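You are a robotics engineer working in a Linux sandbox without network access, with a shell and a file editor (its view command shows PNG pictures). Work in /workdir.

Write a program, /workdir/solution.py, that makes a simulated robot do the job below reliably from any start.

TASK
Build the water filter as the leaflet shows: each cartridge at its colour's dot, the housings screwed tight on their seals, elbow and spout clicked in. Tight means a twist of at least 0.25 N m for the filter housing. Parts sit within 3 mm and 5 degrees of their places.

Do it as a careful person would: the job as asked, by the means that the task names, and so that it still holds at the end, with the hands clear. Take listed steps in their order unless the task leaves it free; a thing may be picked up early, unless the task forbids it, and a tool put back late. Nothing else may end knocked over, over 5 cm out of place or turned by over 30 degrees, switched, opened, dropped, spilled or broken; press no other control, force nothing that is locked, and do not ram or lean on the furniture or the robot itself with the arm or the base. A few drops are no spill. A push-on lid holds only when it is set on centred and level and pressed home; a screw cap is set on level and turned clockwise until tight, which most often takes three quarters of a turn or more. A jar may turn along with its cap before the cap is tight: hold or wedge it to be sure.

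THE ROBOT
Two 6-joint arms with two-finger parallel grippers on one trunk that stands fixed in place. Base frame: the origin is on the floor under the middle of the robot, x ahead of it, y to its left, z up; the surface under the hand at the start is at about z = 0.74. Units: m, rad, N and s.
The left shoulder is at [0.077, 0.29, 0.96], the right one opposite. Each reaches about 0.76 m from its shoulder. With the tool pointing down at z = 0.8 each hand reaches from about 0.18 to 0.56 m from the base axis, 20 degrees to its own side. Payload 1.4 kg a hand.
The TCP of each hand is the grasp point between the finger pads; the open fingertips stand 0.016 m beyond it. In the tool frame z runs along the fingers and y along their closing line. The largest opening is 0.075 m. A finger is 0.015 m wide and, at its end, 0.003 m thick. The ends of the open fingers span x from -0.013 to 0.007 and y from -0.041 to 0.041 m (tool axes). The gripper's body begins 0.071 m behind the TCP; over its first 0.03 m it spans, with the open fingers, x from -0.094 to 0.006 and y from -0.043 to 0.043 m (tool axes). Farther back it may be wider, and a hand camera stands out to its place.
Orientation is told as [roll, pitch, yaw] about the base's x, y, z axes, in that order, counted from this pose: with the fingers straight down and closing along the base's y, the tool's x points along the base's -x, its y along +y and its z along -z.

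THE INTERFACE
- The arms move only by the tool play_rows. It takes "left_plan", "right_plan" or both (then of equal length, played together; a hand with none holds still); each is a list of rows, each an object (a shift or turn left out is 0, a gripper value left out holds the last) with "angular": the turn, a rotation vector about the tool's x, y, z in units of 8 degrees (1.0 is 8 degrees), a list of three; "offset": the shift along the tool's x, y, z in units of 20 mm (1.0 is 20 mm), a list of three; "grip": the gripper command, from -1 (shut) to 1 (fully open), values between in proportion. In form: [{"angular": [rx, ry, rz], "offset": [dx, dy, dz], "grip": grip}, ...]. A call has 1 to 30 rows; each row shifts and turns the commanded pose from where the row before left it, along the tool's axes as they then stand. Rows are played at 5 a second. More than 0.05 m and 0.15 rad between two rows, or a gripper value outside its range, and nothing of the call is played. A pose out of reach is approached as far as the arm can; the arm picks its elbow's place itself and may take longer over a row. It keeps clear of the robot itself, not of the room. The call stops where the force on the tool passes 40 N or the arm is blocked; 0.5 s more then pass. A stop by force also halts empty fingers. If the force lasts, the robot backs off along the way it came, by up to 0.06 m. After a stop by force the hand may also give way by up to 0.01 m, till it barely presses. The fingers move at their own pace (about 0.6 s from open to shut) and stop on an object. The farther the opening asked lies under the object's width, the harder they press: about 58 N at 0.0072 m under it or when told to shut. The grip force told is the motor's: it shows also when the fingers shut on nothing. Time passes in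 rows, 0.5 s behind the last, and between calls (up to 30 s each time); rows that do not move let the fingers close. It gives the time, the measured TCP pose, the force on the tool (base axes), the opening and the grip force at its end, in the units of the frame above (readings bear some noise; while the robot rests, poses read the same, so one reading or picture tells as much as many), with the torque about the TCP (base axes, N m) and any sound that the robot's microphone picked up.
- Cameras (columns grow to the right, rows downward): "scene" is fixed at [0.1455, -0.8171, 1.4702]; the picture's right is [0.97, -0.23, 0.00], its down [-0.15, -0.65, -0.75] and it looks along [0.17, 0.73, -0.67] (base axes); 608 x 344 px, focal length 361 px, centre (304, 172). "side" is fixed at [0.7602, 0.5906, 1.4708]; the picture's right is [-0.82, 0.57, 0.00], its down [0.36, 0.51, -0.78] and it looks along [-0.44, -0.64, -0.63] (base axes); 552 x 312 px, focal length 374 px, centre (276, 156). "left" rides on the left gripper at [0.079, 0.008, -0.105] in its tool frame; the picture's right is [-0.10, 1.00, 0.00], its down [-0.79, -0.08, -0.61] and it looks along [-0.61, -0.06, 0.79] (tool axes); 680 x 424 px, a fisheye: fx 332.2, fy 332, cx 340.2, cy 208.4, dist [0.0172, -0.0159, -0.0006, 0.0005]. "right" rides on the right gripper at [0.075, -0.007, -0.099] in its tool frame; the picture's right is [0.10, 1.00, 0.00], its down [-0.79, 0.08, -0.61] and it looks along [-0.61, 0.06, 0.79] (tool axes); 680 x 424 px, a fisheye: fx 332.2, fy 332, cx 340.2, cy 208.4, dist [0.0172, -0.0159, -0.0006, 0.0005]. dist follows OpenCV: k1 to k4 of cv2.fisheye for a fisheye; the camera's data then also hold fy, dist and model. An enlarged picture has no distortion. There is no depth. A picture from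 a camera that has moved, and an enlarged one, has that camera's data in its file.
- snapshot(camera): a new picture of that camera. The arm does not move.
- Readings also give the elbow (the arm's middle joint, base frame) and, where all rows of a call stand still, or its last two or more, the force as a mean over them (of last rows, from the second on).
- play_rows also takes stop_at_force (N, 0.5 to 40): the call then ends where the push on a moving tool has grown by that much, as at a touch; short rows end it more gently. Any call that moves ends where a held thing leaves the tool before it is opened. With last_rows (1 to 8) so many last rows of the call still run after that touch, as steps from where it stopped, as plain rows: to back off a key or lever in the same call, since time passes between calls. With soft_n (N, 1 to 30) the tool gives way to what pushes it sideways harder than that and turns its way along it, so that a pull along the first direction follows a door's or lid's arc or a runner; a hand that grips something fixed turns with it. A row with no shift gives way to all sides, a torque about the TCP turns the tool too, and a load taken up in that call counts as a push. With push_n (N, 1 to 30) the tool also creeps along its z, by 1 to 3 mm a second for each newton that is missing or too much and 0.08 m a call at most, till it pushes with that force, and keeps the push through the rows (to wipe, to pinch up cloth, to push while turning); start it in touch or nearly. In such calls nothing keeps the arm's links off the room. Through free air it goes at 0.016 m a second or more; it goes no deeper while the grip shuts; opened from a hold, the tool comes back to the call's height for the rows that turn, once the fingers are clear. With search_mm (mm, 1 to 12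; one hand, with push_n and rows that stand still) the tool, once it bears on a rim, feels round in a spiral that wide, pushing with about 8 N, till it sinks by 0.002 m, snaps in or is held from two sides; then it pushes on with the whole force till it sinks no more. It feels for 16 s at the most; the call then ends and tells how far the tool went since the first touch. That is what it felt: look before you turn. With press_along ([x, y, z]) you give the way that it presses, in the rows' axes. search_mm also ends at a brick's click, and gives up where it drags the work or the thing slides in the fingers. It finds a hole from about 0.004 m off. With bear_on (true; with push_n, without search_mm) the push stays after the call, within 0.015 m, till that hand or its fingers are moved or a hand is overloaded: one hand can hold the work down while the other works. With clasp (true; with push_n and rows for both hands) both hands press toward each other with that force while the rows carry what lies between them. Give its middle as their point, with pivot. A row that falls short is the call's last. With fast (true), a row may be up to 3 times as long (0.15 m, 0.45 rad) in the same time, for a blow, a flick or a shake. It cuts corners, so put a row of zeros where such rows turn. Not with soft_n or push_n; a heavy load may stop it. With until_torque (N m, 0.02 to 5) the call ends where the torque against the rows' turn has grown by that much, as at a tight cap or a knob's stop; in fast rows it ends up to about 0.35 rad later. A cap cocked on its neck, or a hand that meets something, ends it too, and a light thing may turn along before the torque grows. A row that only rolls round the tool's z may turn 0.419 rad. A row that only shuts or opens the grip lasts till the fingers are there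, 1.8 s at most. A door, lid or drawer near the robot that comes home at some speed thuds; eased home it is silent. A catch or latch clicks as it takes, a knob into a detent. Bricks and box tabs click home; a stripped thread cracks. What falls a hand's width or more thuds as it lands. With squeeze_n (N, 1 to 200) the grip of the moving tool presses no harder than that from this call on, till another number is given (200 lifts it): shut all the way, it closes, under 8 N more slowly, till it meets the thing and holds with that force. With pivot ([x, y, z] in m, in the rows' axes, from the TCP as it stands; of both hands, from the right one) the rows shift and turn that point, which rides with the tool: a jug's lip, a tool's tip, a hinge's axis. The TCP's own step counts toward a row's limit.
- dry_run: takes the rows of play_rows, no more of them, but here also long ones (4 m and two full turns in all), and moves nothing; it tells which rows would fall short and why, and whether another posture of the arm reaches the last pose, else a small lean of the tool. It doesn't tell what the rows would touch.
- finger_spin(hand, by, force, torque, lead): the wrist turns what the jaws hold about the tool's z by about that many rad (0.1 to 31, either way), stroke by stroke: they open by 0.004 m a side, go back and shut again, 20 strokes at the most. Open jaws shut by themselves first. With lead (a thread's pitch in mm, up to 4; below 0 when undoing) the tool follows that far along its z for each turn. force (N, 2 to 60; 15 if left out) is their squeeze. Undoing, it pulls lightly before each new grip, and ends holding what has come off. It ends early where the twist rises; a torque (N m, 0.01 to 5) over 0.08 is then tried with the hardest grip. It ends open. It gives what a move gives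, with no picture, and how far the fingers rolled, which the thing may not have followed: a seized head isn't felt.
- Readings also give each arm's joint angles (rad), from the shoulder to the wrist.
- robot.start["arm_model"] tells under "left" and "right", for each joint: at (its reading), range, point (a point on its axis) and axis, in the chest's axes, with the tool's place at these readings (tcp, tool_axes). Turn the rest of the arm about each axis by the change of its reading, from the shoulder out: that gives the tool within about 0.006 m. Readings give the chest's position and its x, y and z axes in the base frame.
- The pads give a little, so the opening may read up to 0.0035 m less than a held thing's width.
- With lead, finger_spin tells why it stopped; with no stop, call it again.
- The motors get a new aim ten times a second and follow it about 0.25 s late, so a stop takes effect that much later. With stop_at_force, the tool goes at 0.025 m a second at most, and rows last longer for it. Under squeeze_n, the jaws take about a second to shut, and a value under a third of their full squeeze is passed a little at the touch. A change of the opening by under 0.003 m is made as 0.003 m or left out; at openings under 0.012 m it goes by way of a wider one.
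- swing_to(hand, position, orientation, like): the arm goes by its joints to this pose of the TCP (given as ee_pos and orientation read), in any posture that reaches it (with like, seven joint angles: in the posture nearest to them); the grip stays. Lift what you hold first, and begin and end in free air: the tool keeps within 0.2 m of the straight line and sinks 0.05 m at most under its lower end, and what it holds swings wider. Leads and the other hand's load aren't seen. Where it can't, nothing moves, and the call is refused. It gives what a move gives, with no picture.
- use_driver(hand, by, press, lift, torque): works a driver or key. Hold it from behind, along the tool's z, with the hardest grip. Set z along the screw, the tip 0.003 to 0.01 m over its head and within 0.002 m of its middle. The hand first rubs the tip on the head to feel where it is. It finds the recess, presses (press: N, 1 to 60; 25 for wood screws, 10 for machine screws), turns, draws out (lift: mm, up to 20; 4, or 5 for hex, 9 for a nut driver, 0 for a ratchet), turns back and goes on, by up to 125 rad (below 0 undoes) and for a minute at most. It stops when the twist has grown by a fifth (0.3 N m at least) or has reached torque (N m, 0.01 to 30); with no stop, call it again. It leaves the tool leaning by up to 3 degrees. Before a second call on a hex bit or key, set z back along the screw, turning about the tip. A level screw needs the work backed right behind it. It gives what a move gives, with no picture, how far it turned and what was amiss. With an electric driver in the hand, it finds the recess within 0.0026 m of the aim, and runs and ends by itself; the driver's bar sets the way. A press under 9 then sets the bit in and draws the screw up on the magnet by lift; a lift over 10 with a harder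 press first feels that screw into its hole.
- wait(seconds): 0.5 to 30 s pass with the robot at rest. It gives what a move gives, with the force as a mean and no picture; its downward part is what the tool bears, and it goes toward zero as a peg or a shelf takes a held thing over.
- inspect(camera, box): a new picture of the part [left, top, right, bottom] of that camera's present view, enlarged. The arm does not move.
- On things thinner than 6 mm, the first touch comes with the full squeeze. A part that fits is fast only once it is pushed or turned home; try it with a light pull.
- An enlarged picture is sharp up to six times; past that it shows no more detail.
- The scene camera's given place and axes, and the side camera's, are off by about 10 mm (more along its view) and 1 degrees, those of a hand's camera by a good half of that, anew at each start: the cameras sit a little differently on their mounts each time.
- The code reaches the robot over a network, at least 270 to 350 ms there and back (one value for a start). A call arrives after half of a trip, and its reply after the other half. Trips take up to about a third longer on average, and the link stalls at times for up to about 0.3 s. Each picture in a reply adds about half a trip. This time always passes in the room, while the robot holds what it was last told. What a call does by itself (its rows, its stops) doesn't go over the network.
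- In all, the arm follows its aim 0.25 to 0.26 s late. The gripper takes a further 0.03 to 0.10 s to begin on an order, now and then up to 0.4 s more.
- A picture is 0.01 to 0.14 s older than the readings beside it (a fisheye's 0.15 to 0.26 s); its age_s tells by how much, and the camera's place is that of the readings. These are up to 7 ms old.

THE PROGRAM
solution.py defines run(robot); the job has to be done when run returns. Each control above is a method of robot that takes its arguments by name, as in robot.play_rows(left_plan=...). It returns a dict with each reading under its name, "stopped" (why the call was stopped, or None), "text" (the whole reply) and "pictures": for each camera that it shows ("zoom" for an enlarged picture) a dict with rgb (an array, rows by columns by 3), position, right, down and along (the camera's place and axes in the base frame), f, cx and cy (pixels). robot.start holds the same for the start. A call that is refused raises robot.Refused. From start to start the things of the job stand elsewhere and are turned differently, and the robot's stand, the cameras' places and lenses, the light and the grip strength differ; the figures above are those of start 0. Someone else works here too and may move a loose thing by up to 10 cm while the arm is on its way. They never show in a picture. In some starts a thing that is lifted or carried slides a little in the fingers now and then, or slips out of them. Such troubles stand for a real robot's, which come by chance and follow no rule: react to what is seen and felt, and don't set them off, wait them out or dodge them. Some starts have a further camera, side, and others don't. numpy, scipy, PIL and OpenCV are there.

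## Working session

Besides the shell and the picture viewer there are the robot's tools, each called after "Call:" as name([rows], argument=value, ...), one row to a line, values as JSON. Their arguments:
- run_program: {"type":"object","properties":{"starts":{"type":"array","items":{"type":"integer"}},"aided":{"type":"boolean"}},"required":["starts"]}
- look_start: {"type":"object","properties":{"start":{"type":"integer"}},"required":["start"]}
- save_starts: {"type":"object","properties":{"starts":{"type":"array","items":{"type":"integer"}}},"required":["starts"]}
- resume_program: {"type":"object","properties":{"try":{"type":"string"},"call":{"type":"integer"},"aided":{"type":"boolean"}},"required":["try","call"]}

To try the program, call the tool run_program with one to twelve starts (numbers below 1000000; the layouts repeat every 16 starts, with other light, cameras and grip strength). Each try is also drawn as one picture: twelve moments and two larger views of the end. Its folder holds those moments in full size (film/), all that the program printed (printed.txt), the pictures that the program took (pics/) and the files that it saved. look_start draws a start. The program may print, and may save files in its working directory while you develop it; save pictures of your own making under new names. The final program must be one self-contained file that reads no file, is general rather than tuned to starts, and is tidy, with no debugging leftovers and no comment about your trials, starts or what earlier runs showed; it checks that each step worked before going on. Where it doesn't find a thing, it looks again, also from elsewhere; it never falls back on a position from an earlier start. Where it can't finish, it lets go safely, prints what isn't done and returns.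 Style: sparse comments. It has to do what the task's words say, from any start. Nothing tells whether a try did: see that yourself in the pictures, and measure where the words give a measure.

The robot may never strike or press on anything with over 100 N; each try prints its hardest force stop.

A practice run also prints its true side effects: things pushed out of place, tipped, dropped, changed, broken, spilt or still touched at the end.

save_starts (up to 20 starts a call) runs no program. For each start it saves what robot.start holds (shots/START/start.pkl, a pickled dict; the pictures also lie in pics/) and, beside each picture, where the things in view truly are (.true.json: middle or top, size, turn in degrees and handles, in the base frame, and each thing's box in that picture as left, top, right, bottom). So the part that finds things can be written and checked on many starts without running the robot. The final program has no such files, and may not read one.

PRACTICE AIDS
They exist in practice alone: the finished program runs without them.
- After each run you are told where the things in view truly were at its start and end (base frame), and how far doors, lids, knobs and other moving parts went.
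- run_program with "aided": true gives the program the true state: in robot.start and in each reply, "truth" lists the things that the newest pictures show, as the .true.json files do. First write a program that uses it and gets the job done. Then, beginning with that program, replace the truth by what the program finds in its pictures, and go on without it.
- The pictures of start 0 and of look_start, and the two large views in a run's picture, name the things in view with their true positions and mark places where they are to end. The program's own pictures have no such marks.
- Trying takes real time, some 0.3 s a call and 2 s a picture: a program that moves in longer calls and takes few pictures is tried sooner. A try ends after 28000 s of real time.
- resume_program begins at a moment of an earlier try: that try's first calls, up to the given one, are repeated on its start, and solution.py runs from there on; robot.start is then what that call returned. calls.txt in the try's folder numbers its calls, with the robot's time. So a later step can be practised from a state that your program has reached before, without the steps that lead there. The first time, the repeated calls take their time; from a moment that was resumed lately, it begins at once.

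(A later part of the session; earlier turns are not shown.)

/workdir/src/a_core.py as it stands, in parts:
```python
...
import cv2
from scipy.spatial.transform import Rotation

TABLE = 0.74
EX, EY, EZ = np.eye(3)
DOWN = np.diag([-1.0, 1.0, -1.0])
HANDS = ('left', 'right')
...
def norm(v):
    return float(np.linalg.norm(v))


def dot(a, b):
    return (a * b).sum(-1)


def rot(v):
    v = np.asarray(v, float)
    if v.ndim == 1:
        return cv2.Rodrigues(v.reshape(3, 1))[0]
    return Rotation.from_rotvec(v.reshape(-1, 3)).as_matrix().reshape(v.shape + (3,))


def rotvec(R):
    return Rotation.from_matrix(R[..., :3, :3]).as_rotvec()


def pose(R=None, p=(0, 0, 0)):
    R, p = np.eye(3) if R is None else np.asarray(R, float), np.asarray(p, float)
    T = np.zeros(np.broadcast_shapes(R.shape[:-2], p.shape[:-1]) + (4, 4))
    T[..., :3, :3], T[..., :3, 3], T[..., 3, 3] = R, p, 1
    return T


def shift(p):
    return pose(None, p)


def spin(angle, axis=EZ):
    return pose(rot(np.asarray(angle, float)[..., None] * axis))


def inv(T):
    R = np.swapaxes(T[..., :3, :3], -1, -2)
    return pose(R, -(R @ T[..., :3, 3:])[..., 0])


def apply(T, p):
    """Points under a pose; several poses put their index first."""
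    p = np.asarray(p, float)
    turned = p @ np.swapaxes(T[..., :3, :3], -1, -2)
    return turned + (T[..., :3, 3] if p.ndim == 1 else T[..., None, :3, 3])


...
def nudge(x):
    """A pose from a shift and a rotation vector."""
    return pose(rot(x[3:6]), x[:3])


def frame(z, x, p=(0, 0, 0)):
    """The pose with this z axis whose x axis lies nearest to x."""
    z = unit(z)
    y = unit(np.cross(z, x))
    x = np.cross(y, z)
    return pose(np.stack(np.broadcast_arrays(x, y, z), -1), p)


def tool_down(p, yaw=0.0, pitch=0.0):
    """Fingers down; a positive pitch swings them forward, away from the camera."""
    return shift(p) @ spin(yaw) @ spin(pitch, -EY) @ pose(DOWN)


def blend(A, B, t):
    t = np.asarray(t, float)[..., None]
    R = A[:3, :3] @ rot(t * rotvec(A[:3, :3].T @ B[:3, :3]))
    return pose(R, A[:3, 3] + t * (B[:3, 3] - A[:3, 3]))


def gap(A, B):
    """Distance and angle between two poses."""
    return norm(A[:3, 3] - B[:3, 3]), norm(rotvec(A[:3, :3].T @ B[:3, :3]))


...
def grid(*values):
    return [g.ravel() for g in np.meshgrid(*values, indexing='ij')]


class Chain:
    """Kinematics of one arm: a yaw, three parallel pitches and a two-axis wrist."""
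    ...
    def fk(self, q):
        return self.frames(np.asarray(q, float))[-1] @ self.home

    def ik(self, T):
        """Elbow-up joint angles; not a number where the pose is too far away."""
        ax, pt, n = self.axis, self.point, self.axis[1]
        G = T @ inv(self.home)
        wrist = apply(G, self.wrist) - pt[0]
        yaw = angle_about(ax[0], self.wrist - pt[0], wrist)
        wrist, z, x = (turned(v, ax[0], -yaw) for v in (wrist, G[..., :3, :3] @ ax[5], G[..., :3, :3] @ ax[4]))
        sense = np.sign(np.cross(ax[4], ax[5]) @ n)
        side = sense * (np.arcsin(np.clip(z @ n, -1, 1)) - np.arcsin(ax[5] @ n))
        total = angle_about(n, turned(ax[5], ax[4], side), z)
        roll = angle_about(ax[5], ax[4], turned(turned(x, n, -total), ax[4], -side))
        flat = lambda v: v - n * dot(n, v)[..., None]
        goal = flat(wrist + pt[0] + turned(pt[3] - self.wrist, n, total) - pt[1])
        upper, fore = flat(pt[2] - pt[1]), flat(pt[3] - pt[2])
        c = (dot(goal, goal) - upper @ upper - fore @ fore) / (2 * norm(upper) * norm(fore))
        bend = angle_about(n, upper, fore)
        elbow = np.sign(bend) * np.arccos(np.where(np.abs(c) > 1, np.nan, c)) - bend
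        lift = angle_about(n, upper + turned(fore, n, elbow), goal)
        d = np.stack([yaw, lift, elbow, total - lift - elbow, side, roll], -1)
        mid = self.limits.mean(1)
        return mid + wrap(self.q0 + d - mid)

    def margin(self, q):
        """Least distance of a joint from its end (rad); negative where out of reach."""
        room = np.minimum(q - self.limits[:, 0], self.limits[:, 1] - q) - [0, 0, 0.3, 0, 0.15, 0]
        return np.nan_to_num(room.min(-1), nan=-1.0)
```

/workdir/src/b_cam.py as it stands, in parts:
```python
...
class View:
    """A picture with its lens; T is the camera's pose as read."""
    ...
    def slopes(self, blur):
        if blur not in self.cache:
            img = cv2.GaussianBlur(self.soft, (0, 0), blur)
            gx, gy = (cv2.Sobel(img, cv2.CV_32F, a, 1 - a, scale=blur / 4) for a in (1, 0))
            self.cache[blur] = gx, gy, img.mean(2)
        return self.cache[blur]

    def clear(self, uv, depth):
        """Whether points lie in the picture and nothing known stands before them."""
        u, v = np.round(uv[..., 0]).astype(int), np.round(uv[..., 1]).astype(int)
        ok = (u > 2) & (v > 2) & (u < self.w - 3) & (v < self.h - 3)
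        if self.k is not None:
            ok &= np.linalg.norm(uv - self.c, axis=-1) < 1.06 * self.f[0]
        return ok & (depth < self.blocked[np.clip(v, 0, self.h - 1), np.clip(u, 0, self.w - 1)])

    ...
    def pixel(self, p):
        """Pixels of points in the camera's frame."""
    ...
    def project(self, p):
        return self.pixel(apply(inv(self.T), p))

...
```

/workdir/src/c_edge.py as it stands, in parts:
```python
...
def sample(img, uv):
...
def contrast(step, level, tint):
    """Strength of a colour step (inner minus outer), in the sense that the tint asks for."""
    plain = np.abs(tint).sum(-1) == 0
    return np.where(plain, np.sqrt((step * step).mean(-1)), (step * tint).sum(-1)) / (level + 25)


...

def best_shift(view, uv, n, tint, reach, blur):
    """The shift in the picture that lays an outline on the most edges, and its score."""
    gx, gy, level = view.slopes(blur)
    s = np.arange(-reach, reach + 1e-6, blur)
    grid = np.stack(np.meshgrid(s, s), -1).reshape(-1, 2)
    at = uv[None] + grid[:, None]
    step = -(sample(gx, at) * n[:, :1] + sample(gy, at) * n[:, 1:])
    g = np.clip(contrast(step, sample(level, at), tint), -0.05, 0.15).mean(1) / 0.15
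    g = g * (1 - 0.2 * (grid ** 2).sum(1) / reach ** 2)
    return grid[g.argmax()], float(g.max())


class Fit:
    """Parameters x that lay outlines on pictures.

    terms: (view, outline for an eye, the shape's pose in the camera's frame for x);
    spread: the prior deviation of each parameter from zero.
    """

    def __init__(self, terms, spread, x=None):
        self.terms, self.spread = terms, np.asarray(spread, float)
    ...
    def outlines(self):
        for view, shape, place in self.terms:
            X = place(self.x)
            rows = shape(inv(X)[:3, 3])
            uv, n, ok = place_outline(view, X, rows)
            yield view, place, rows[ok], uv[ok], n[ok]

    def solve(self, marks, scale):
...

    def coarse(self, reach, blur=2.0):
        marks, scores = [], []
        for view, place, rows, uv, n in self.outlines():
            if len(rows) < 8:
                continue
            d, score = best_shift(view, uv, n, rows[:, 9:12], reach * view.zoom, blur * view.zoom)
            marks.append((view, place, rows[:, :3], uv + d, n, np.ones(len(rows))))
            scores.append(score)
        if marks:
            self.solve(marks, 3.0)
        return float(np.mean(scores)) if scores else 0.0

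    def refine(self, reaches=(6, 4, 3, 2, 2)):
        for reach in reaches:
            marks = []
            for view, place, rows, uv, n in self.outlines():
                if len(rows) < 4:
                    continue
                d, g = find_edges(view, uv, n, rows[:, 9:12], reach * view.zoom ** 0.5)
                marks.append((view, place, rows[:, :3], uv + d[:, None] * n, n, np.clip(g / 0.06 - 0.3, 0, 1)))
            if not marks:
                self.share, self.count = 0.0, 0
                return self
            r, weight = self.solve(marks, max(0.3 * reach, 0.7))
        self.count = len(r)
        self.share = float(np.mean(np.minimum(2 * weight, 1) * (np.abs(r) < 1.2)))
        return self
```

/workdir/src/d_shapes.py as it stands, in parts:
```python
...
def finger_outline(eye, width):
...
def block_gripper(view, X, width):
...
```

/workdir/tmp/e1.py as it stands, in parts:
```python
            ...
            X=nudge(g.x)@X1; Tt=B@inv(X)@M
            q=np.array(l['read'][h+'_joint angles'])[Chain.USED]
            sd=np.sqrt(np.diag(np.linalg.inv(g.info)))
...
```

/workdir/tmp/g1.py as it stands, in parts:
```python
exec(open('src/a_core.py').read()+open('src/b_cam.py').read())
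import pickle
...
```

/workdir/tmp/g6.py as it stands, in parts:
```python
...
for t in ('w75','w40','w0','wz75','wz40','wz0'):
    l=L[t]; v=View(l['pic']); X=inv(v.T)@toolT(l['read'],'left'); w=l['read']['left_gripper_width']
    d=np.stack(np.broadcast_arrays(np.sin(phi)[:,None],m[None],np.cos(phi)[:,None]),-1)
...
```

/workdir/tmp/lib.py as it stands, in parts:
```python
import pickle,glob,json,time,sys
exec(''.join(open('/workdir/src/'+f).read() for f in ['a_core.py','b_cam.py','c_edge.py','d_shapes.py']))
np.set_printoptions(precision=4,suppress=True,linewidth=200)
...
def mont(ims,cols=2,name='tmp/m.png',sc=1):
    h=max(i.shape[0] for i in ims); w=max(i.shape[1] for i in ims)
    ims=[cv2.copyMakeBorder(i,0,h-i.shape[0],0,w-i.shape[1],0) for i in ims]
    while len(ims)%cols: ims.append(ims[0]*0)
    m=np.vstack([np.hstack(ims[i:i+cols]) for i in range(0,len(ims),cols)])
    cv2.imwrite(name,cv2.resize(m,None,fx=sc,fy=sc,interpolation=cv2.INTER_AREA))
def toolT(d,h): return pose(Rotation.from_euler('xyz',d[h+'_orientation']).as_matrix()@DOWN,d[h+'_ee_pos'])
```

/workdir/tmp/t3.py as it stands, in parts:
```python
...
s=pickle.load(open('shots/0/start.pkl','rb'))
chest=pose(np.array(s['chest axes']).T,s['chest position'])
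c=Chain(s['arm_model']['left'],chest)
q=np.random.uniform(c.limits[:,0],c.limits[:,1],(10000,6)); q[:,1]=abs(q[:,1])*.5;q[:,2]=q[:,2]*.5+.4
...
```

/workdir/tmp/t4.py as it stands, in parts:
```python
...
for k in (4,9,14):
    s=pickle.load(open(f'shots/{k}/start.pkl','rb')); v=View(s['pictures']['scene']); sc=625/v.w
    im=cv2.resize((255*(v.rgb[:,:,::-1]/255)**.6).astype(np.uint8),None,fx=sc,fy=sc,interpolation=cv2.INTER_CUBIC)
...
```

View /workdir/tmp/m.png

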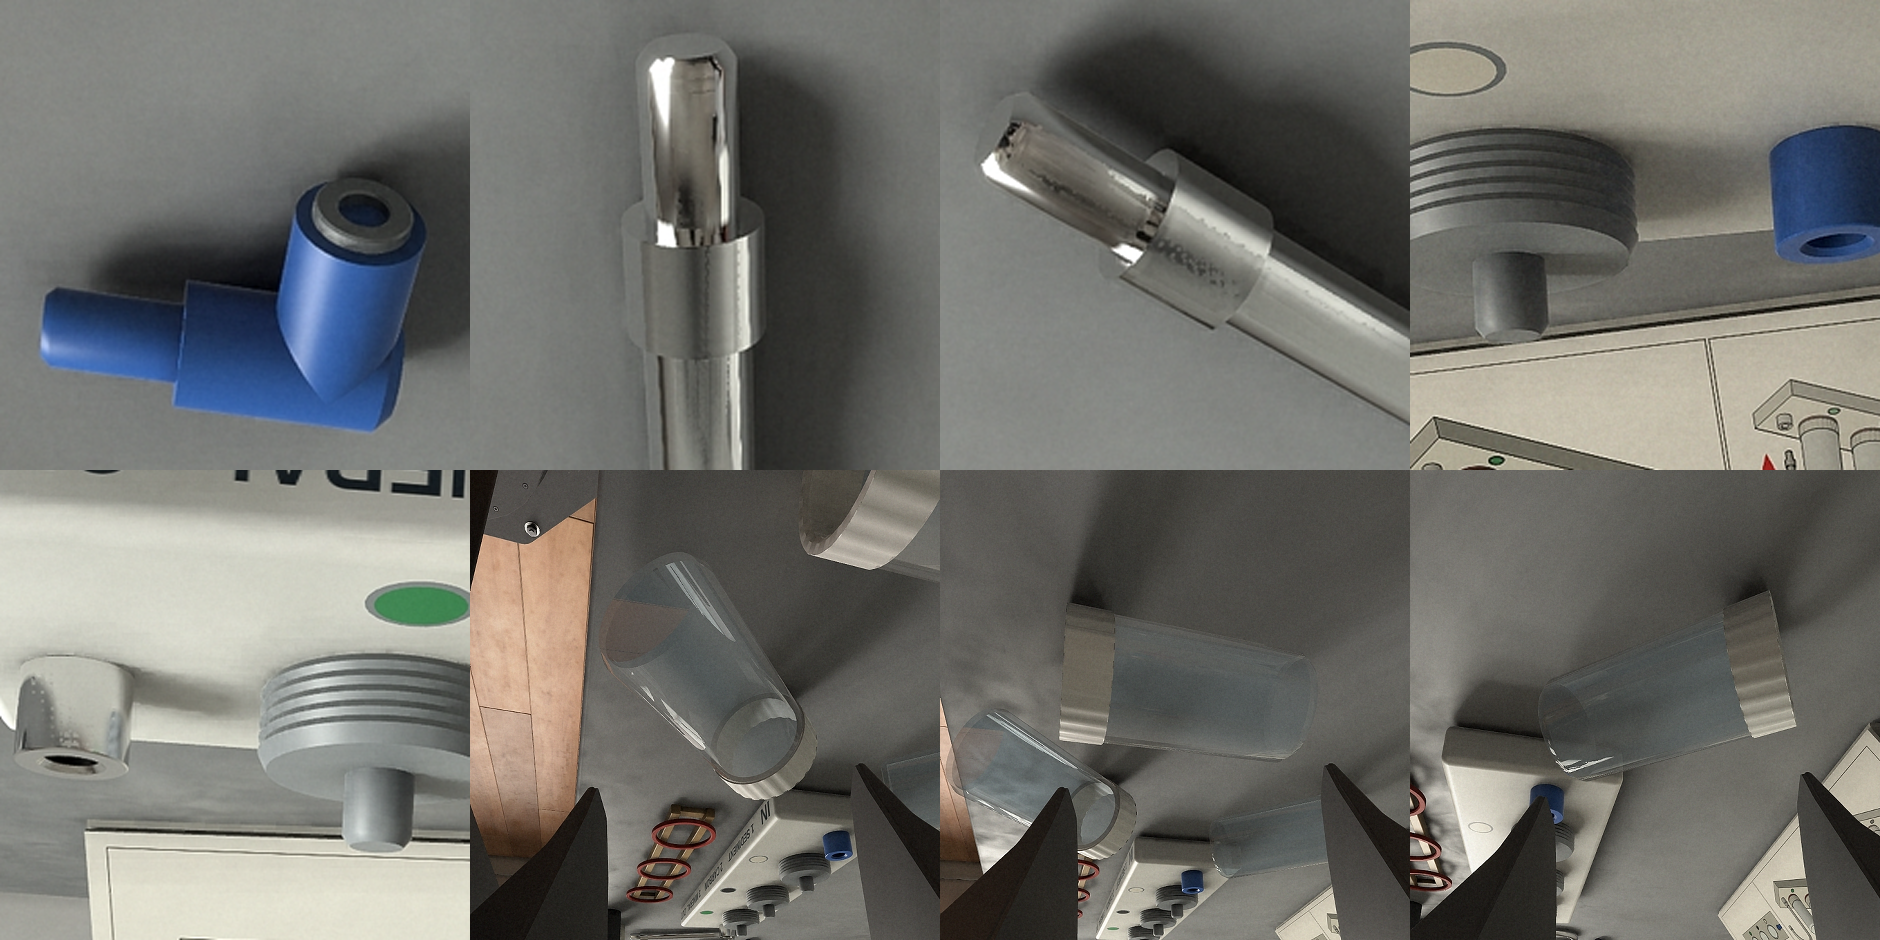

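```bash
cd /workdir; python - <<'E'
s=open('src/a_core.py').read()
s=s.replace('''    def ik(self, T):''','''    def axes(self, q):
        """A point on each joint's axis, and the axis."""
        F = np.stack(self.frames(q), -3)
        turn = lambda v: (F[..., :3, :3] @ v[:, :, None])[..., 0]
        return turn(self.point) + F[..., :3, 3], turn(self.axis)

    def jacobian(self, q, at):
        points, axes = self.axes(q)
        return np.hstack([np.cross(axes, at - points), axes]).T

    def ik(self, T):''')
open('src/a_core.py','w').write(s)
E
cat > src/e_arm.py <<'E'


# ---------------------------------------------------------------- the arms

OPEN = 0.075
BAND = np.array([0.004, 0.013, 0.010, 0.011, 0.009, 0.008])
FLEX = np.array([0, 0.3, 0.3, 5, 5, 5]) * 1e-3

# Balls round the links: the link, its place before and over the shoulder with all joints at zero, radius.
LINK_BALLS = np.array([
    [0, -0.02, -0.04, 0.05], [0, 0, 0, 0.05], [1, 0, 0.07, 0.045], [1, 0, 0.14, 0.045], [1, 0, 0.2, 0.048],
    [1, 0, 0.264, 0.058], [2, -0.05, 0.28, 0.052], [2, -0.06, 0.34, 0.043], [2, -0.06, 0.4, 0.043],
    [2, -0.06, 0.455, 0.043], [2, -0.06, 0.509, 0.048], [3, -0.085, 0.545, 0.038], [3, -0.112, 0.583, 0.044],
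    [3, -0.06, 0.583, 0.044]])
LINK_MASS = np.array([0, 0, 0.3, 0.3, 0.3, 0.3, 0.2, 0.2, 0.2, 0.2, 0.2, 0.2, 0.25, 0.4])
# Balls in a finger: x, distance behind its inner face, z, radius.
FINGER_BALLS = np.array([[x, y, z, r] for z, y, r, xs in (
    (0.0135, 0.001, 0.0025, (0.004, -0.0035)), (0.005, 0.0015, 0.0032, (0.003, -0.005, -0.012)),
    (-0.004, 0.003, 0.004, (0.002, -0.009, -0.02)), (-0.015, 0.0045, 0.005, (0.001, -0.013, -0.027)),
    (-0.027, 0.008, 0.007, (-0.001, -0.018, -0.035)), (-0.042, 0.012, 0.01, (-0.004, -0.027, -0.05)),
    (-0.06, 0.016, 0.013, (-0.006, -0.033, -0.06, -0.085))) for x in xs])
BODY_BALLS = np.array(
    [[x, y, -0.084, 0.02] for x in (-0.009, -0.044, -0.079) for y in (-0.042, -0.014, 0.014, 0.042)]
    + [[-0.044, 0, -0.12, 0.04], [0.008, 0, -0.128, 0.016], [0.034, 0, -0.128, 0.016], [0.06, 0, -0.128, 0.016],
       [0.091, 0, -0.121, 0.032]])


def hand_balls(width):
    finger = FINGER_BALLS + [0, width / 2, 0, 0]
    return np.vstack([finger, finger * [1, -1, 1, 1], BODY_BALLS])


class Arm:
    """One arm: its readings, its commanded joints, and how its true joints differ from the read ones."""

    def __init__(self, name, start):
        self.name, self.side = name, 1 if name == 'left' else -1
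        chest = pose(np.array(start['chest axes']).T, start['chest position'])
        self.chain = Chain(start['arm_model'][name], chest)
        zero = self.chain.frames(np.zeros(6))
        shoulder = apply(zero[1], self.chain.point[1])
        self.links = [(int(k), apply(inv(zero[int(k)]), shoulder + chest[:3, :3] @ [x, 0, z]))
                      for k, x, z, _ in LINK_BALLS]
        self.offset, self.flex = np.zeros(6), FLEX.copy()
        self.read(start)
        self.mount = inv(self.T) @ View(start['pictures'][name]).T
        self.aim, self.sense, self.synced = self.reading.copy(), np.zeros(6), True
        self.held, self.grasp = None, None

    def read(self, reply):
        q = np.array(reply[self.name + '_joint angles'])[Chain.USED]
        R = Rotation.from_euler('xyz', reply[self.name + '_orientation']).as_matrix() @ DOWN
        T = self.chain.fk(q)
        weight = np.array([3.0, 3.0, 3.0, 0.8, 0.8, 0.8]) * 1e3
        J = self.chain.jacobian(q, T[:3, 3]) * weight[:, None]
        miss = np.r_[reply[self.name + '_ee_pos'] - T[:3, 3], rotvec(R @ T[:3, :3].T)] * weight
        self.reading = q + np.linalg.solve(J.T @ J + np.eye(6) * 1e6, J.T @ miss)
        self.width = reply[self.name + '_gripper_width']
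        self.force = np.array(reply[self.name + '_force'])
        self.moment = np.array(reply[self.name + '_moment'])

    def link_places(self, frames):
        return np.stack([apply(frames[k], p) for k, p in self.links], -2)

    def weight_torque(self, q):
        frames = self.chain.frames(q)
        hand = apply(frames[-1] @ self.chain.home, [-0.035, 0, -0.09])
        places = np.concatenate([self.link_places(frames), hand[..., None, :]], -2)
        borne = np.r_[LINK_MASS, 0.75] * (np.r_[LINK_BALLS[:, 0], 5] >= np.arange(6)[:, None])
        points, axes = self.chain.axes(q)
        lever = borne @ places - borne.sum(1)[:, None] * points
        return dot(np.cross(lever, -9.81 * EZ), axes)

    def error(self, q):
        return self.offset + self.flex * self.weight_torque(q)

    @property
    def q(self):
        return self.reading + self.error(self.reading)

    @property
    def T(self):
        return self.chain.fk(self.q)

    def balls(self, q, width=None, load=None):
        """Middles and radii of the balls round the links, the hand and its load."""
        hand = hand_balls(self.width if width is None else width)
        if load is None and self.held:
            load = self.held.balls_from(self.grasp)
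        if load is not None:
            hand = np.vstack([hand, load])
        frames = self.chain.frames(q)
        places = np.concatenate([self.link_places(frames), apply(frames[-1] @ self.chain.home, hand[:, :3])], -2)
        return places, np.r_[LINK_BALLS[:, 3], hand[:, 3]]


# ---------------------------------------------------------------- the room

class Solid:
    """A box (three half sizes) or a cylinder along z (radius and half length)."""

    def __init__(self, T, half):
        self.T, self.half = T, np.asarray(half, float)

    def moved(self, T):
        return Solid(T @ self.T, self.half)

    def distance(self, p):
        local = np.abs((p - self.T[:3, 3]) @ self.T[:3, :3])
        if len(self.half) == 2:
            local = np.stack([np.hypot(local[..., 0], local[..., 1]), local[..., 2]], -1)
        d = local - self.half
        return np.sqrt((np.maximum(d, 0) ** 2).sum(-1)) + np.minimum(d.max(-1), 0)


def box(low, high):
    low, high = np.asarray(low, float), np.asarray(high, float)
    return Solid(shift((low + high) / 2), (high - low) / 2)


def rod(a, b, r):
    a, b = np.asarray(a, float), np.asarray(b, float)
    return Solid(frame(b - a, [0.3, 0.9, 0.1], (a + b) / 2), [r, norm(b - a) / 2])


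def ball_gaps(a, ra, b, rb):
    """Least gap between two sets of balls, for each pose."""
    square = dot(a, a)[..., :, None] + dot(b, b)[..., None, :] - 2 * a @ np.swapaxes(b, -1, -2)
    return (np.sqrt(np.maximum(square, 0)) - ra[:, None] - rb).min((-1, -2))


def solid_gaps(places, radii, solids, far=0.05):
    """Least gap between balls and the table or these solids, for each pose."""
    flat, r = places.reshape(-1, 3), np.broadcast_to(radii, places.shape[:-1]).ravel()
    least = np.minimum(flat[:, 2] - r - TABLE, far)
    square = dot(flat, flat)
    for solid in solids:
        c = solid.T[:3, 3]
        near = np.flatnonzero(square - 2 * flat @ c + c @ c < (norm(solid.half) + r + far) ** 2)
        least[near] = np.minimum(least[near], solid.distance(flat[near]) - r[near])
    return least.reshape(places.shape[:-1]).min(-1)


TRUNK = [box([-0.08, -0.455, 0.795], [0.17, 0.455, 0.868]), rod([-0.04, 0, 0.86], [-0.04, 0, 1.7], 0.04)]


class Space:
    """The free room of one arm among solids and the other arm."""

    def __init__(self, arm, solids, other=None, width=None, load=None):
        self.arm, self.solids, self.width, self.load = arm, TRUNK + list(solids), width, load
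        self.other = other

    def clearance(self, q):
        q = np.atleast_2d(q)
        out = np.full(len(q), -1.0)
        reachable = np.flatnonzero(self.arm.chain.margin(q) > 0.02)
        for part in np.array_split(reachable, len(reachable) // 400 + 1):
            if not len(part):
                continue
            places, radii = self.arm.balls(q[part], self.width, self.load)
            least = solid_gaps(places[:, 4:], radii[4:], self.solids)
            hand = len(LINK_BALLS)
            least = np.minimum(least, ball_gaps(places[:, hand:], radii[hand:], places[:, :9], radii[:9]))
            if self.other is not None:
                least = np.minimum(least, ball_gaps(places, radii, *self.other))
            out[part] = least
        return out

    def clearance_at(self, T):
        return self.clearance(self.arm.chain.ik(T))

    def passable(self, a, b, need):
        """need: the clearance wanted at a, on the way, and at b."""
        length = joint_length(b - a)
        t = np.linspace(0, 1, int(length / 0.015) + 3)
        wanted = np.minimum(need[1], np.minimum(need[0] + 0.15 * t * length, need[2] + 0.15 * (1 - t) * length))
        q = a + t[:, None] * (b - a)
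        return all((self.clearance(q[k::4]) >= wanted[k::4]).all() for k in (2, 0, 1, 3) if k < len(q))

    def route(self, a, b, rng, room=0.02):
        """Joint waypoints of a free way from a to b, or None."""
        ends = self.clearance(np.array([a, b])) - 0.002
        nodes = np.array([a, b])
        blocked, checked = set(), set()
        for batch in range(4):
            need = np.r_[ends, np.full(len(nodes) - 2, room)]
            cost = joint_length(nodes[:, None] - nodes) + 0.03
            for _ in range(150):
                for i, j in blocked:
                    cost[i, j] = cost[j, i] = np.inf
                way = shortest_way(cost)
                if way is None:
                    break
                for i, j in zip(way[:-1], way[1:]):
                    if (i, j) in checked:
                        continue
                    if not self.passable(nodes[i], nodes[j], (need[i], room, need[j])):
                        blocked.add((i, j))
                        break
                    checked.add((i, j))
                else:
                    return nodes[way]
            nodes = np.vstack([nodes, self.detours(a, b, rng, room + 0.005, batch)])
        return None

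    def detours(self, a, b, rng, room, wider):
        chain, n = self.arm.chain, 120
        t = np.clip(rng.uniform(-0.4, 1.4, (n, 1)), 0, 1)
        T = chain.fk(a + t * (b - a) + rng.normal(0, 0.08 * wider, (n, 6)))
        T[:, :3, 3] += (rng.normal(0, 0.02 + 0.02 * wider, (n, 3)) + EZ * rng.uniform(0, 0.16, (n, 1))
                        - T[:, :3, 2] * rng.uniform(0, 0.08, (n, 1)))
        q = chain.ik(T)
        return q[self.clearance(q) >= room][:14 + 8 * wider]


def joint_length(dq):
    return np.sqrt(((dq * [0.5, 0.5, 0.4, 0.25, 0.2, 0.15]) ** 2).sum(-1))


def shortest_way(cost):
    """Nodes from the first to the second."""
    total, before = cost[0].copy(), np.zeros(len(cost), int)
    for _ in range(4):
        through = total[:, None] + cost
        better = through.min(0) < total - 1e-9
        before[better], total[better] = through.argmin(0)[better], through.min(0)[better]
    if not np.isfinite(total[1]):
        return None
    way = [1]
    while way[-1]:
        way.append(int(before[way[-1]]))
    return way[::-1]
E
cat > src/f_rig.py <<'E'


# ---------------------------------------------------------------- moving

class Trouble(Exception):
    """A step did not go as planned."""


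class Rig:
    """The robot's controls, in terms of true poses."""

    def __init__(self, robot):
        self.robot = robot
        self.left, self.right = self.arms = [Arm(name, robot.start) for name in HANDS]
        self.rng = np.random.default_rng(1)
        self.heard = ''

    def other(self, arm):
        return self.right if arm is self.left else self.left

    def call(self, control, **arguments):
        try:
            reply = getattr(self.robot, control)(**arguments)
        except self.robot.Refused as refusal:
            raise Trouble(f'{control} was refused: {refusal}')
        if 'left_ee_pos' in reply:
            for arm in self.arms:
                arm.read(reply)
        return reply

    def rows(self, arm, aims):
        T = arm.chain.fk(np.vstack([arm.aim, aims]))
        steps = inv(T[:-1]) @ T[1:]
        return [{'offset': (D[:3, 3] / 0.02).tolist(), 'angular': (rotvec(D) / np.radians(8)).tolist()}
                for D in steps]

    def split(self, arm, aims, step, turn):
        """The same way in rows that are no longer than this."""
        out, last = [], arm.aim
        for aim in aims:
            T = arm.chain.fk(np.linspace(last, aim, 9))
            D = inv(T[:-1]) @ T[1:]
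            size = max(np.linalg.norm(D[:, :3, 3], axis=1).max() / step, np.linalg.norm(rotvec(D), axis=1).max() / turn)
            out.extend(np.linspace(last, aim, int(8 * size) + 2)[1:])
            last = aim
        return np.array(out)

    def play(self, arm, aims, step=0.035, turn=0.135, **options):
        """Commands these joint angles one after the other."""
        aims = self.split(arm, aims, step, turn)
        for first in range(0, len(aims), 30):
            part = aims[first:first + 30]
            reply = self.call('play_rows', **{arm.name + '_plan': self.rows(arm, part)}, **options)
            arm.aim = part[-1]
            if reply['stopped']:
                arm.aim, arm.sense, arm.synced = arm.reading.copy(), np.zeros(6), False
                raise Trouble(f"the {arm.name} arm was stopped: {reply['stopped']}")
        return reply

    def follow(self, arm, way, lead=0.8, extra=0.0, **options):
        """Goes along true joint angles, leading each joint by its friction."""
        way = np.atleast_2d(way)
        if np.isnan(way).any():
            raise Trouble(f'a pose is out of reach of the {arm.name} arm')
        way = way - arm.error(way)
        aims, last = [], arm.reading
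        for q in way:
            moved = np.abs(q - last) > 0.0015
            arm.sense = np.where(moved, np.sign(q - last), arm.sense)
            last = np.where(moved, q, last)
            aims.append(q + lead * BAND * arm.sense + extra)
        return self.play(arm, aims, **options)

    def line(self, arm, goal, step=0.012, turn=0.1, **options):
        start = arm.T
        distance, angle = gap(start, goal)
        n = int(max(distance / step, angle / turn)) + 1
        return self.follow(arm, arm.chain.ik(blend(start, goal, np.arange(1, n + 1) / n)), **options)

    def settle(self, arm, goal, within=0.0006, point=(0, 0, 0), tries=7):
        """Works the joints through their friction till this point of the tool is where goal has it."""
        target = arm.chain.ik(goal)
        if np.isnan(target).any():
            raise Trouble(f'a pose is out of reach of the {arm.name} arm')
        for _ in range(tries):
            miss = norm(apply(arm.T, point) - apply(goal, point))
            if miss < within and gap(arm.T, goal)[1] < 12 * within:
                break
            short = target - arm.q
            moved = np.abs(short) * [0.5, 0.5, 0.4, 0.2, 0.17, 0.1] > 0.35 * within
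            sense = np.where(moved, np.sign(short), arm.sense)
            onward = np.clip(arm.aim - arm.reading, -2 * BAND, 2 * BAND) + 0.0004 * sense
            lead = np.where(sense * onward < 0.7 * BAND, 0.7 * BAND * sense, onward)
            arm.sense = sense
            self.play(arm, [np.where(moved, arm.reading + short + lead, arm.aim)])
        return norm(apply(arm.T, point) - apply(goal, point))

    def grip(self, arm, width, squeeze=200):
        row = {'grip': float(np.clip(2 * width / OPEN - 1, -1, 1))}
        return self.call('play_rows', **{arm.name + '_plan': [row]}, squeeze_n=squeeze)

    def look(self, arm, at=None, size=0.1):
        """A picture of the hand's camera; with at, enlarged to show size metres round that point."""
        camera = arm.T @ arm.mount
        if at is None:
            pic = self.call('snapshot', camera=arm.name)['pictures'][arm.name]
        else:
            p = apply(inv(camera), at)
            half = np.clip(arm.lens.f[0] * np.arctan(size / norm(p)), 40, 190)
            middle = np.clip(arm.lens.pixel(p), half, [arm.lens.w - half, arm.lens.h - half])
            part = [int(round(v)) for v in np.r_[middle - half, middle + half]]
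            pic = self.call('inspect', camera=arm.name, box=part)['pictures']['zoom']
        view = View(pic)
        view.arm, view.reading, view.width, view.T = arm, arm.reading.copy(), arm.width, camera
        block_gripper(view, inv(arm.mount), arm.width)
        return view
E
sed -i 's/        self.mount = inv(self.T) @ View(start\[.pictures.\]\[name\]).T/        self.lens = View(start["pictures"][name])\n        self.mount = inv(self.chain.fk(self.reading)) @ self.lens.T/; s/start\["pictures"\]/start['"'"'pictures'"'"']/' src/e_arm.py; grep -n "lens" src/e_arm.py
python - <<'E'
import pickle
s=pickle.load(open('/workdir/shots/0/start.pkl','rb')); print(list(s.keys())); print({k:(v if k!='rgb' else 0) for k,v in s['pictures']['left'].items()})
E
```

```text
46:        self.lens = View(start['pictures'][name])
47:        self.mount = inv(self.chain.fk(self.reading)) @ self.lens.T
['stopped', 'text', 'time_s', 'left_ee_pos', 'left_orientation', 'left_force', 'left_moment', 'left_gripper_width', 'left_grasp_force', 'left_joint angles', 'left_elbow', 'right_ee_pos', 'right_orientation', 'right_force', 'right_moment', 'right_gripper_width', 'right_grasp_force', 'right_joint angles', 'right_elbow', 'chest position', 'chest axes', 'pictures', 'arm_model']
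{'position': array([0.2318, 0.1283, 1.0999]), 'right': array([ 0.1019,  0.9946, -0.0163]), 'down': array([ 0.7816, -0.07  ,  0.6198]), 'along': array([ 0.6154, -0.0759, -0.7846]), 'f': 332.2, 'cx': 340.2, 'cy': 208.4, 'fy': 332.0, 'dist': array([ 0.0172, -0.0159, -0.0006,  0.0005]), 'model': 'fisheye', 'age_s': 0.178, 'rgb': 0}
```

```bash
cd /workdir; cat > src/g_cal.py <<'E'


# ---------------------------------------------------------------- calibration

def flat_move(x):
    """A shift along the table and a turn about the upright."""
    return pose(rot(EZ * x[2]), (x[0], x[1], 0))


def root(info):
    values, vectors = np.linalg.eigh(info)
    return np.sqrt(np.maximum(values, 0))[:, None] * vectors.T


def twist(T):
    return np.concatenate([T[..., :3, 3], rotvec(T)], -1)


def fit_mount(arm, views):
    """Where the camera sits on the hand, from the outline of the open fingers."""
    tool = inv(arm.mount)
    for view in views:
        view.blocked[:] = 9
    terms = [(v, lambda eye, v=v: finger_outline(eye, v.width), lambda x: nudge(x) @ tool) for v in views]
    fits = []
    for depth in (0.0, -0.007, 0.007):
        fit = Fit(terms, [0.006] * 3 + [0.006] * 3, [0, 0, depth, 0, 0, 0])
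        fit.coarse(40, together=True)
        fits.append(fit.refine((10, 8, 6, 4, 3, 2)))
    best = max(fits, key=lambda fit: fit.share)
    arm.mount = inv(nudge(best.x) @ tool)
    arm.fingers = arm.mount.copy(), best.info / len(views) + np.diag(best.spread ** -2)
    for view in views:
        block_gripper(view, inv(arm.mount), view.width)
    return best.share


def camera_pose(view):
    arm = view.arm
    return arm.chain.fk(view.reading + arm.error(view.reading)) @ arm.mount


def sight_base(view, base, doubt=1.0):
    """The base's pose in one camera's frame, with the fit that tells how sure it is."""
    X = inv(camera_pose(view)) @ base
    fit = Fit([(view, base_outline, lambda x: nudge(x) @ X)], np.array([0.008] * 3 + [0.05] * 3) * doubt)
    if doubt > 0.3:
        fit.coarse(40 * doubt, 3)
    fit.refine((10, 8, 6, 4, 3, 2, 2) if doubt > 0.3 else (5, 4, 3, 2, 2))
    return nudge(fit.x) @ X, fit


def calibrate(arms, sightings, base):
    """Joint errors, camera mounts and the base's pose that best explain (view, base in camera, info)."""
    per_arm = np.r_[0.012, 0.012, 0.012, 0.035, 0.035, 0.045, 1e-6, 0.0006, 0.0006, [0.002] * 3, [0.01] * 6]
    spread = np.r_[per_arm, per_arm, 0.05, 0.05, 0.3]
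    floor = np.diag([0.0004] * 3 + [0.002] * 3) ** 2
    sets = []
    for arm in arms:
        own = [s for s in sightings if s[0].arm is arm]
        q = np.array([s[0].reading for s in own]).reshape(-1, 6)
        weights = [root(np.linalg.inv(np.linalg.inv(s[2] + 100 * np.eye(6)) + floor)) for s in own]
        sets.append((q, arm.weight_torque(q) if own else q, np.array([s[1] for s in own]), np.array(weights)))

    def misses(x):
        rows = [(x / spread)[-3:]]
        for k, (arm, (q, torque, seen, weights)) in enumerate(zip(arms, sets)):
            e = x[18 * k:18 * k + 18]
            rows += [e[:12] / per_arm[:12], root(arm.fingers[1]) @ e[12:]]
            if len(q):
                tool = arm.chain.fk(q + e[:6] + (FLEX + e[6:12]) * torque)
                X = nudge(e[12:]) @ inv(tool @ arm.fingers[0]) @ base @ flat_move(x[-3:])
                r = (weights @ twist(X @ inv(seen))[..., None])[..., 0]
                rows.append((r / (1 + dot(r, r)[:, None] / 30) ** 0.4).ravel())
        return np.concatenate(rows)

    x = least_squares(lambda u: misses(u * spread), np.zeros(len(spread)), max_nfev=30).x * spread
    for k, arm in enumerate(arms):
        e = x[18 * k:18 * k + 18]
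        arm.offset, arm.flex, arm.mount = e[:6], FLEX + e[6:12], arm.fingers[0] @ inv(nudge(e[12:]))
    return base @ flat_move(x[-3:])
E
sed -i 's/^from scipy.spatial.transform import Rotation/from scipy.optimize import least_squares\nfrom scipy.spatial.transform import Rotation/' src/a_core.py
python - <<'E'
s=open('/workdir/src/c_edge.py').read()
a=s.index('def best_shift'); b=s.index('class Fit')
s=s[:a]+'''def edge_scores(view, uv, n, tint, blur):
    """How well each outline point lies on an edge, from 0 to 1."""
    gx, gy, level = view.slopes(blur)
    step = -(sample(gx, uv) * n[..., :1] + sample(gy, uv) * n[..., 1:])
    return np.clip(contrast(step, sample(level, uv), tint), -0.05, 0.15) / 0.15


'''+s[b:]
a=s.index('    def coarse'); b=s.index('    def refine')
s=s[:a]+'''    def coarse(self, reach, blur=2.0, together=False):
        """Shifts the outline over each picture to where it lies on the most edges."""
        s = np.arange(-reach, reach + 1e-6, blur)
        shifts = np.stack(grid(s, s), 1)
        seen = [item for item in self.outlines() if len(item[2]) >= 8]
        scores = [edge_scores(view, uv + view.zoom * shifts[:, None], n, rows[:, 9:12], blur * view.zoom).mean(1)
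                  * (1 - 0.2 * dot(shifts, shifts) / reach ** 2) for view, _, rows, uv, n in seen]
        if together:
            scores = [np.mean(scores, 0)] * len(seen)
        if seen:
            self.solve([(view, place, rows[:, :3], uv + view.zoom * shifts[score.argmax()], n, np.ones(len(rows)))
                        for (view, place, rows, uv, n), score in zip(seen, scores)], 3.0)
        return self

'''+s[b:]
open('/workdir/src/c_edge.py','w').write(s)
s=open('/workdir/tmp/lib.py').read()
s=s.replace("for f in ['a_core.py','b_cam.py','c_edge.py','d_shapes.py']))","for f in sorted(__import__('os').listdir('/workdir/src')) if f[1]=='_'))")
s+='''
def oldviews(run,arms):
    out=[]
    for l in pickle.load(open(run+'/log.pkl','rb'))['log']:
        if l['cam'] not in HANDS: continue
        a=arms[HANDS.index(l['cam'])]; a.read(l['read']); v=View(l['pic']); v.arm,v.reading,v.width,v.tag,v.truth=a,a.reading.copy(),a.width,l['tag'],l['truth']; out.append(v)
    return out
'''
open('/workdir/tmp/lib.py','w').write(s)
E
cat > tmp/c2.py <<'E'
exec(open('tmp/lib.py').read())
s=pickle.load(open('shots/7/start.pkl','rb')); arms=[Arm(h,s) for h in HANDS]
V=[v for v in oldviews('runs/004_start7',arms) if v.tag=='base']
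t=time.time()
for a in arms: print(fit_mount(a,[v for v in V if v.arm is a][:5]),a.mount[:3,3],time.time()-t)
b=[t for v in V for t in v.truth if 'base' in t['name']][0]; B=pose(rot(EZ*np.radians(b['yaw'])),b['centre'][:2]+[.74])
S=[]
for v in V:
    block_gripper(v,inv(v.arm.mount),v.width); X,f=sight_base(v,B); S.append((v,X,f.info))
print(time.time()-t)
B2=calibrate(arms,S,B); print(time.time()-t,twist(inv(B)@B2))
for a in arms: print(np.degrees(a.offset),a.flex*1000,a.mount[:3,3])
W=oldviews('runs/005_start7',arms)
for v in W: v.T=camera_pose(v); v.blocked[:]=9; block_gripper(v,inv(v.arm.mount),v.width); v.arm=None; v.cache={}
pickle.dump((W,B2),open('tmp/w7.pkl','wb'))
E
python tmp/c2.py
```

```text
0.9694300685149216 [ 0.0706  0.0023 -0.1043] 0.41954636573791504
0.9895589832686863 [ 0.0862 -0.0062 -0.1103] 0.8545267581939697
3.0948400497436523
3.279808521270752 [-0.0013  0.0014  0.      0.      0.     -0.0003]
[-0.7644  0.6003  0.0543 -0.002  -0.6193  0.3942] [0.     0.1203 0.3034 5.0666 5.713  4.942 ] [ 0.0707  0.0022 -0.1041]
[ 0.3346  0.0092  0.4716 -1.1326  1.3335  0.4898] [-0.      0.2001  0.2136  5.2485  3.3672  4.9842] [ 0.086  -0.0065 -0.1105]
```

```bash
cd /workdir; cat > tmp/o1.py <<'E'
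exec(open('tmp/lib.py').read())
W,B=pickle.load(open('tmp/w7.pkl','rb')); V={v.tag:v for v in W}
def ortho(v,x0,x1,y0,y1,z,res):
    xs=np.arange(x1,x0,-res); ys=np.arange(y1,y0,-res)
    P=np.stack(np.broadcast_arrays(xs[:,None],ys[None,:],z),-1)
    im=sample(v.rgb,v.project(P))[:,:,::-1].copy()
    for x in np.arange(np.ceil(x0*100),x1*100): cv2.line(im,(0,int((x1-x/100)/res)),(8,int((x1-x/100)/res)),(0,255,255)); cv2.putText(im,'%d'%x,(9,int((x1-x/100)/res)+4),0,.35,(0,255,255))
    for y in np.arange(np.ceil(y0*100),y1*100): cv2.line(im,(int((y1-y/100)/res),0),(int((y1-y/100)/res),8),(0,255,255)); cv2.putText(im,'%d'%-y,(int((y1-y/100)/res)-7,20),0,.35,(0,255,255))
    return im
for t in ('spout2','spout3','green'): print([(a['name'],a['centre'],a['yaw']) for a in V[t].truth if 'spout' in a['name'] or 'elbow' in a['name']])
mont([ortho(V[t],.33,.62,-.42,-.17,.747,.0004) for t in ('spout2','spout3','green')],3)
E
python tmp/o1.py
```

```text
[('swan-neck spout', [0.468, -0.314, 0.747], -84.0), ('blue inlet elbow', [0.555, -0.424, 0.748], -56.0)]
[('swan-neck spout', [0.468, -0.314, 0.747], -84.0), ('blue inlet elbow', [0.555, -0.424, 0.748], -56.0)]
[('swan-neck spout', [0.43, -0.398, 0.747], -77.0), ('blue inlet elbow', [0.555, -0.424, 0.748], -56.0)]
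```

View /workdir/tmp/m.png

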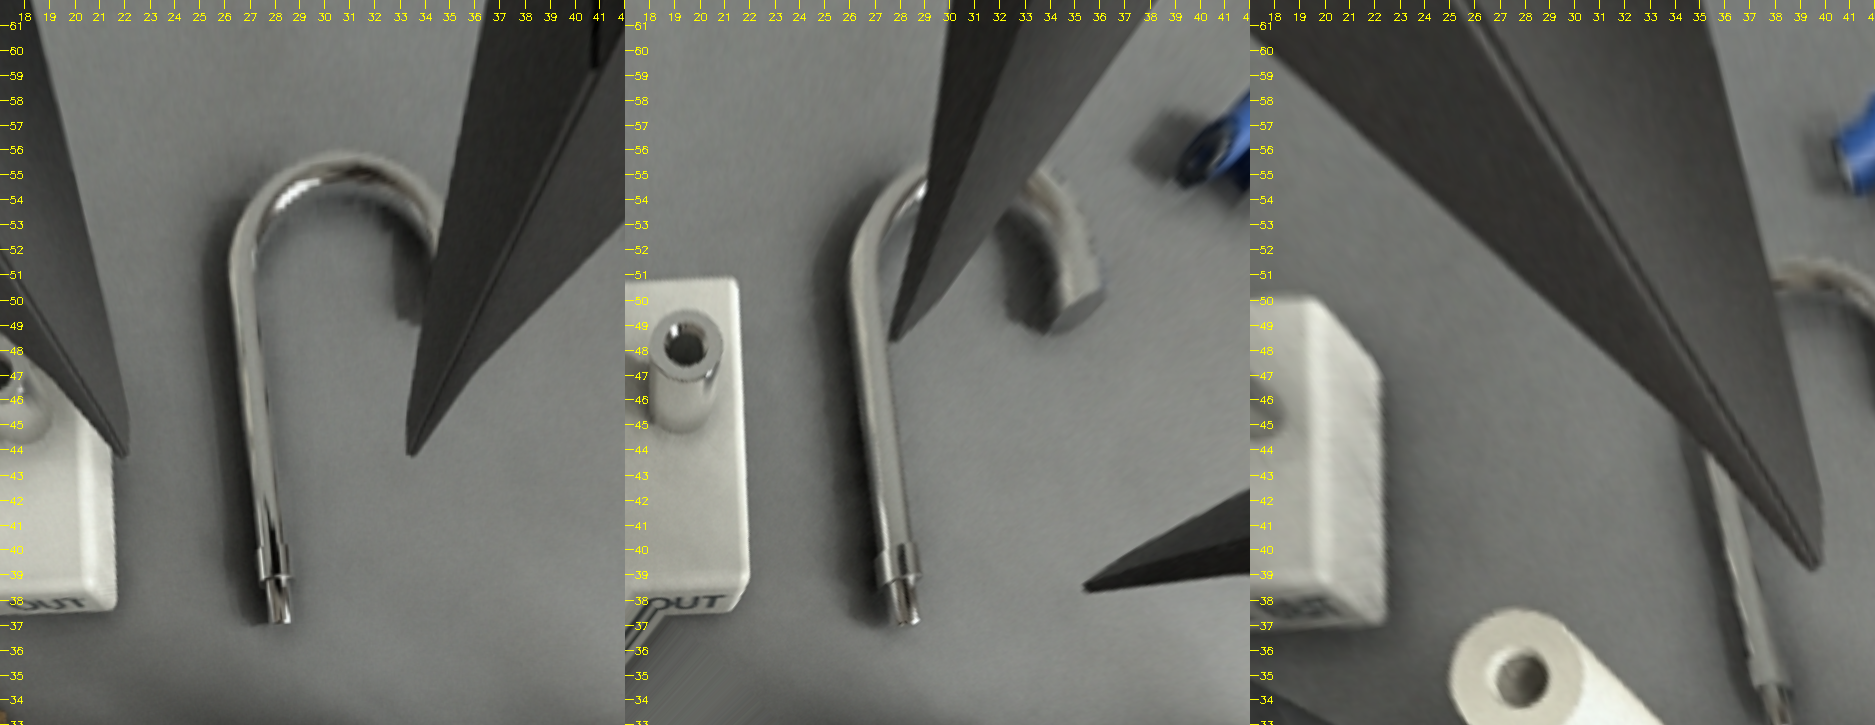

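```bash
cd /workdir; cat > tmp/s1.py <<'E'
exec(open('tmp/lib.py').read())
s=pickle.load(open('shots/7/start.pkl','rb')); arms=[Arm(h,s) for h in HANDS]
SURVEY = [(0.25, 0.22, 1.02, 0.0, -0.15), (0.29, 0.42, 1.02, 0.7, -0.1), (0.42, 0.5, 0.99, -0.7, 0.15), (0.48, 0.33, 0.98, -1.4, 0.0),
          (0.5, 0.3, 0.99, 0.0, 0.3), (0.45, 0.22, 0.98, 1.2, 0.0), (0.29, 0.2, 1.02, 1.4, 0.0), (0.36, 0.08, 1.0, -0.5, 0.1), (0.3,0.1,1.0,-1.7,0.)]
xs=np.arange(.76,.12,-.004); ys=np.arange(.66,-.66,-.004); P=np.stack(np.broadcast_arrays(xs[:,None],ys[None,:],.76),-1); N=0
for a in arms:
    wedge=Solid(shift([.56,0,.74])@spin(-.63,EY)@shift([.2,0,.15]),[.2,.5,.2])
    sp=Space(a,[box([.15,-1,.7],[.8,1,.87])])
    for x,y,z,yaw,p in SURVEY:
        T=tool_down([x,y*a.side,z],yaw*a.side,p); q=a.chain.ik(T); print(a.name,round(float(a.chain.margin(q)),2),sp.clearance(q).round(3),q.round(2))
        v=View(s['pictures'][a.name]); v.T=T@a.mount; block_gripper(v,inv(a.mount),.075)
        c=apply(inv(v.T),P); d=np.linalg.norm(c,axis=-1); N=N+(v.clear(v.pixel(c),d)&(d<.5))
for r in N[::12,::12]: print(' '.join('%2d'%v for v in r))
E
python tmp/s1.py
```

```text
left -0.05 [-1.] [0.3  0.04 1.66 1.58 1.53 0.3 ]
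left -0.04 [-1.] [-0.52  0.21  1.45  1.58  1.55  0.18]
left 0.04 [0.05] [-0.47  0.6   0.99  1.5   1.43 -1.16]
left 0.0 [-1.] [ 0.03  0.65  0.95  1.53  1.57 -1.37]
left 0.3 [0.05] [-0.    0.58  1.03  1.24  1.57  0.  ]
left 0.06 [0.05] [0.1  0.55 1.12 1.47 1.57 1.3 ]
left 0.06 [0.05] [ 0.23 -0.1   1.76  1.48  1.57  1.63]
left 0.1 [0.05] [0.62 0.49 1.12 1.43 1.58 0.12]
left 0.11 [0.05] [ 0.8   0.26  1.45  1.43  1.57 -0.89]
right -0.05 [-1.] [0.3  0.04 1.66 1.58 1.53 0.3 ]
right -0.04 [-1.] [-0.52  0.22  1.45  1.58  1.55  0.18]
right 0.04 [0.05] [-0.47  0.6   0.98  1.5   1.43 -1.16]
right 0.0 [-1.] [ 0.03  0.65  0.95  1.53  1.57 -1.37]
right 0.3 [0.05] [ 0.    0.58  1.03  1.24  1.57 -0.  ]
right 0.06 [0.05] [0.1  0.55 1.12 1.47 1.57 1.3 ]
right 0.06 [0.05] [ 0.23 -0.1   1.76  1.48  1.57  1.63]
right 0.1 [0.05] [0.62 0.49 1.12 1.43 1.58 0.12]
right 0.11 [0.05] [ 0.8   0.26  1.45  1.43  1.57 -0.9 ]
 0  0  0  0  0  1  2  2  3  3  3  1  1  1  1  1  1  1  3  3  3  2  2  2  0  0  0  0
 1  1  1  2  2  2  2  2  3  3  3  2  2  2  2  1  2  3  3  3  3  2  2  2  2  2  1  1
 1  1  2  2  2  3  3  2  3  3  3  3  3  2  2  2  3  2  3  3  3  3  3  1  2  2  2  1
 1  2  2  2  2  3  4  3  4  4  3  4  4  5  6  4  4  3  3  4  3  4  4  3  2  2  2  1
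 2  2  2  2  3  3  4  5  6  5  5  6  7  7  7  7  7  5  5  6  5  5  4  3  3  2  2  2
 2  2  2  3  4  3  6  7  7  6  5  7  7  8  6  8  8  6  5  7  7  7  5  3  4  3  2  2
 0  1  2  3  3  4  5  6  6  6  6  7  7  7  6  8  8  6  6  6  7  5  3  3  3  2  2  0
 0  1  1  2  2  4  5  5  7  7  7  7  6  6  6  5  6  6  8  7  6  5  3  3  2  2  1  1
 0  1  1  1  3  5  6  5  6  7  5  6  4  5  6  3  6  5  7  6  6  5  5  4  3  1  1  0
 0  0  1  3  3  5  6  6  6  7  6  6  5  6  6  6  4  7  7  6  6  6  6  5  3  1  0  0
 1  1  1  2  3  5  6  6  6  6  5  5  6  6  6  5  5  6  5  5  6  6  6  4  3  2  1  1
 1  1  1  2  3  3  6  5  5  5  5  5  5  5  5  5  4  6  5  5  5  6  6  4  2  2  1  1
 1  1  1  2  2  4  5  5  5  4  5  4  5  4  4  5  4  4  4  5  5  5  3  3  2  2  1  1
 1  1  1  2  0  2  3  4  4  1  3  4  3  3  4  3  3  2  3  3  4  4  3  0  1  2  1  1
```

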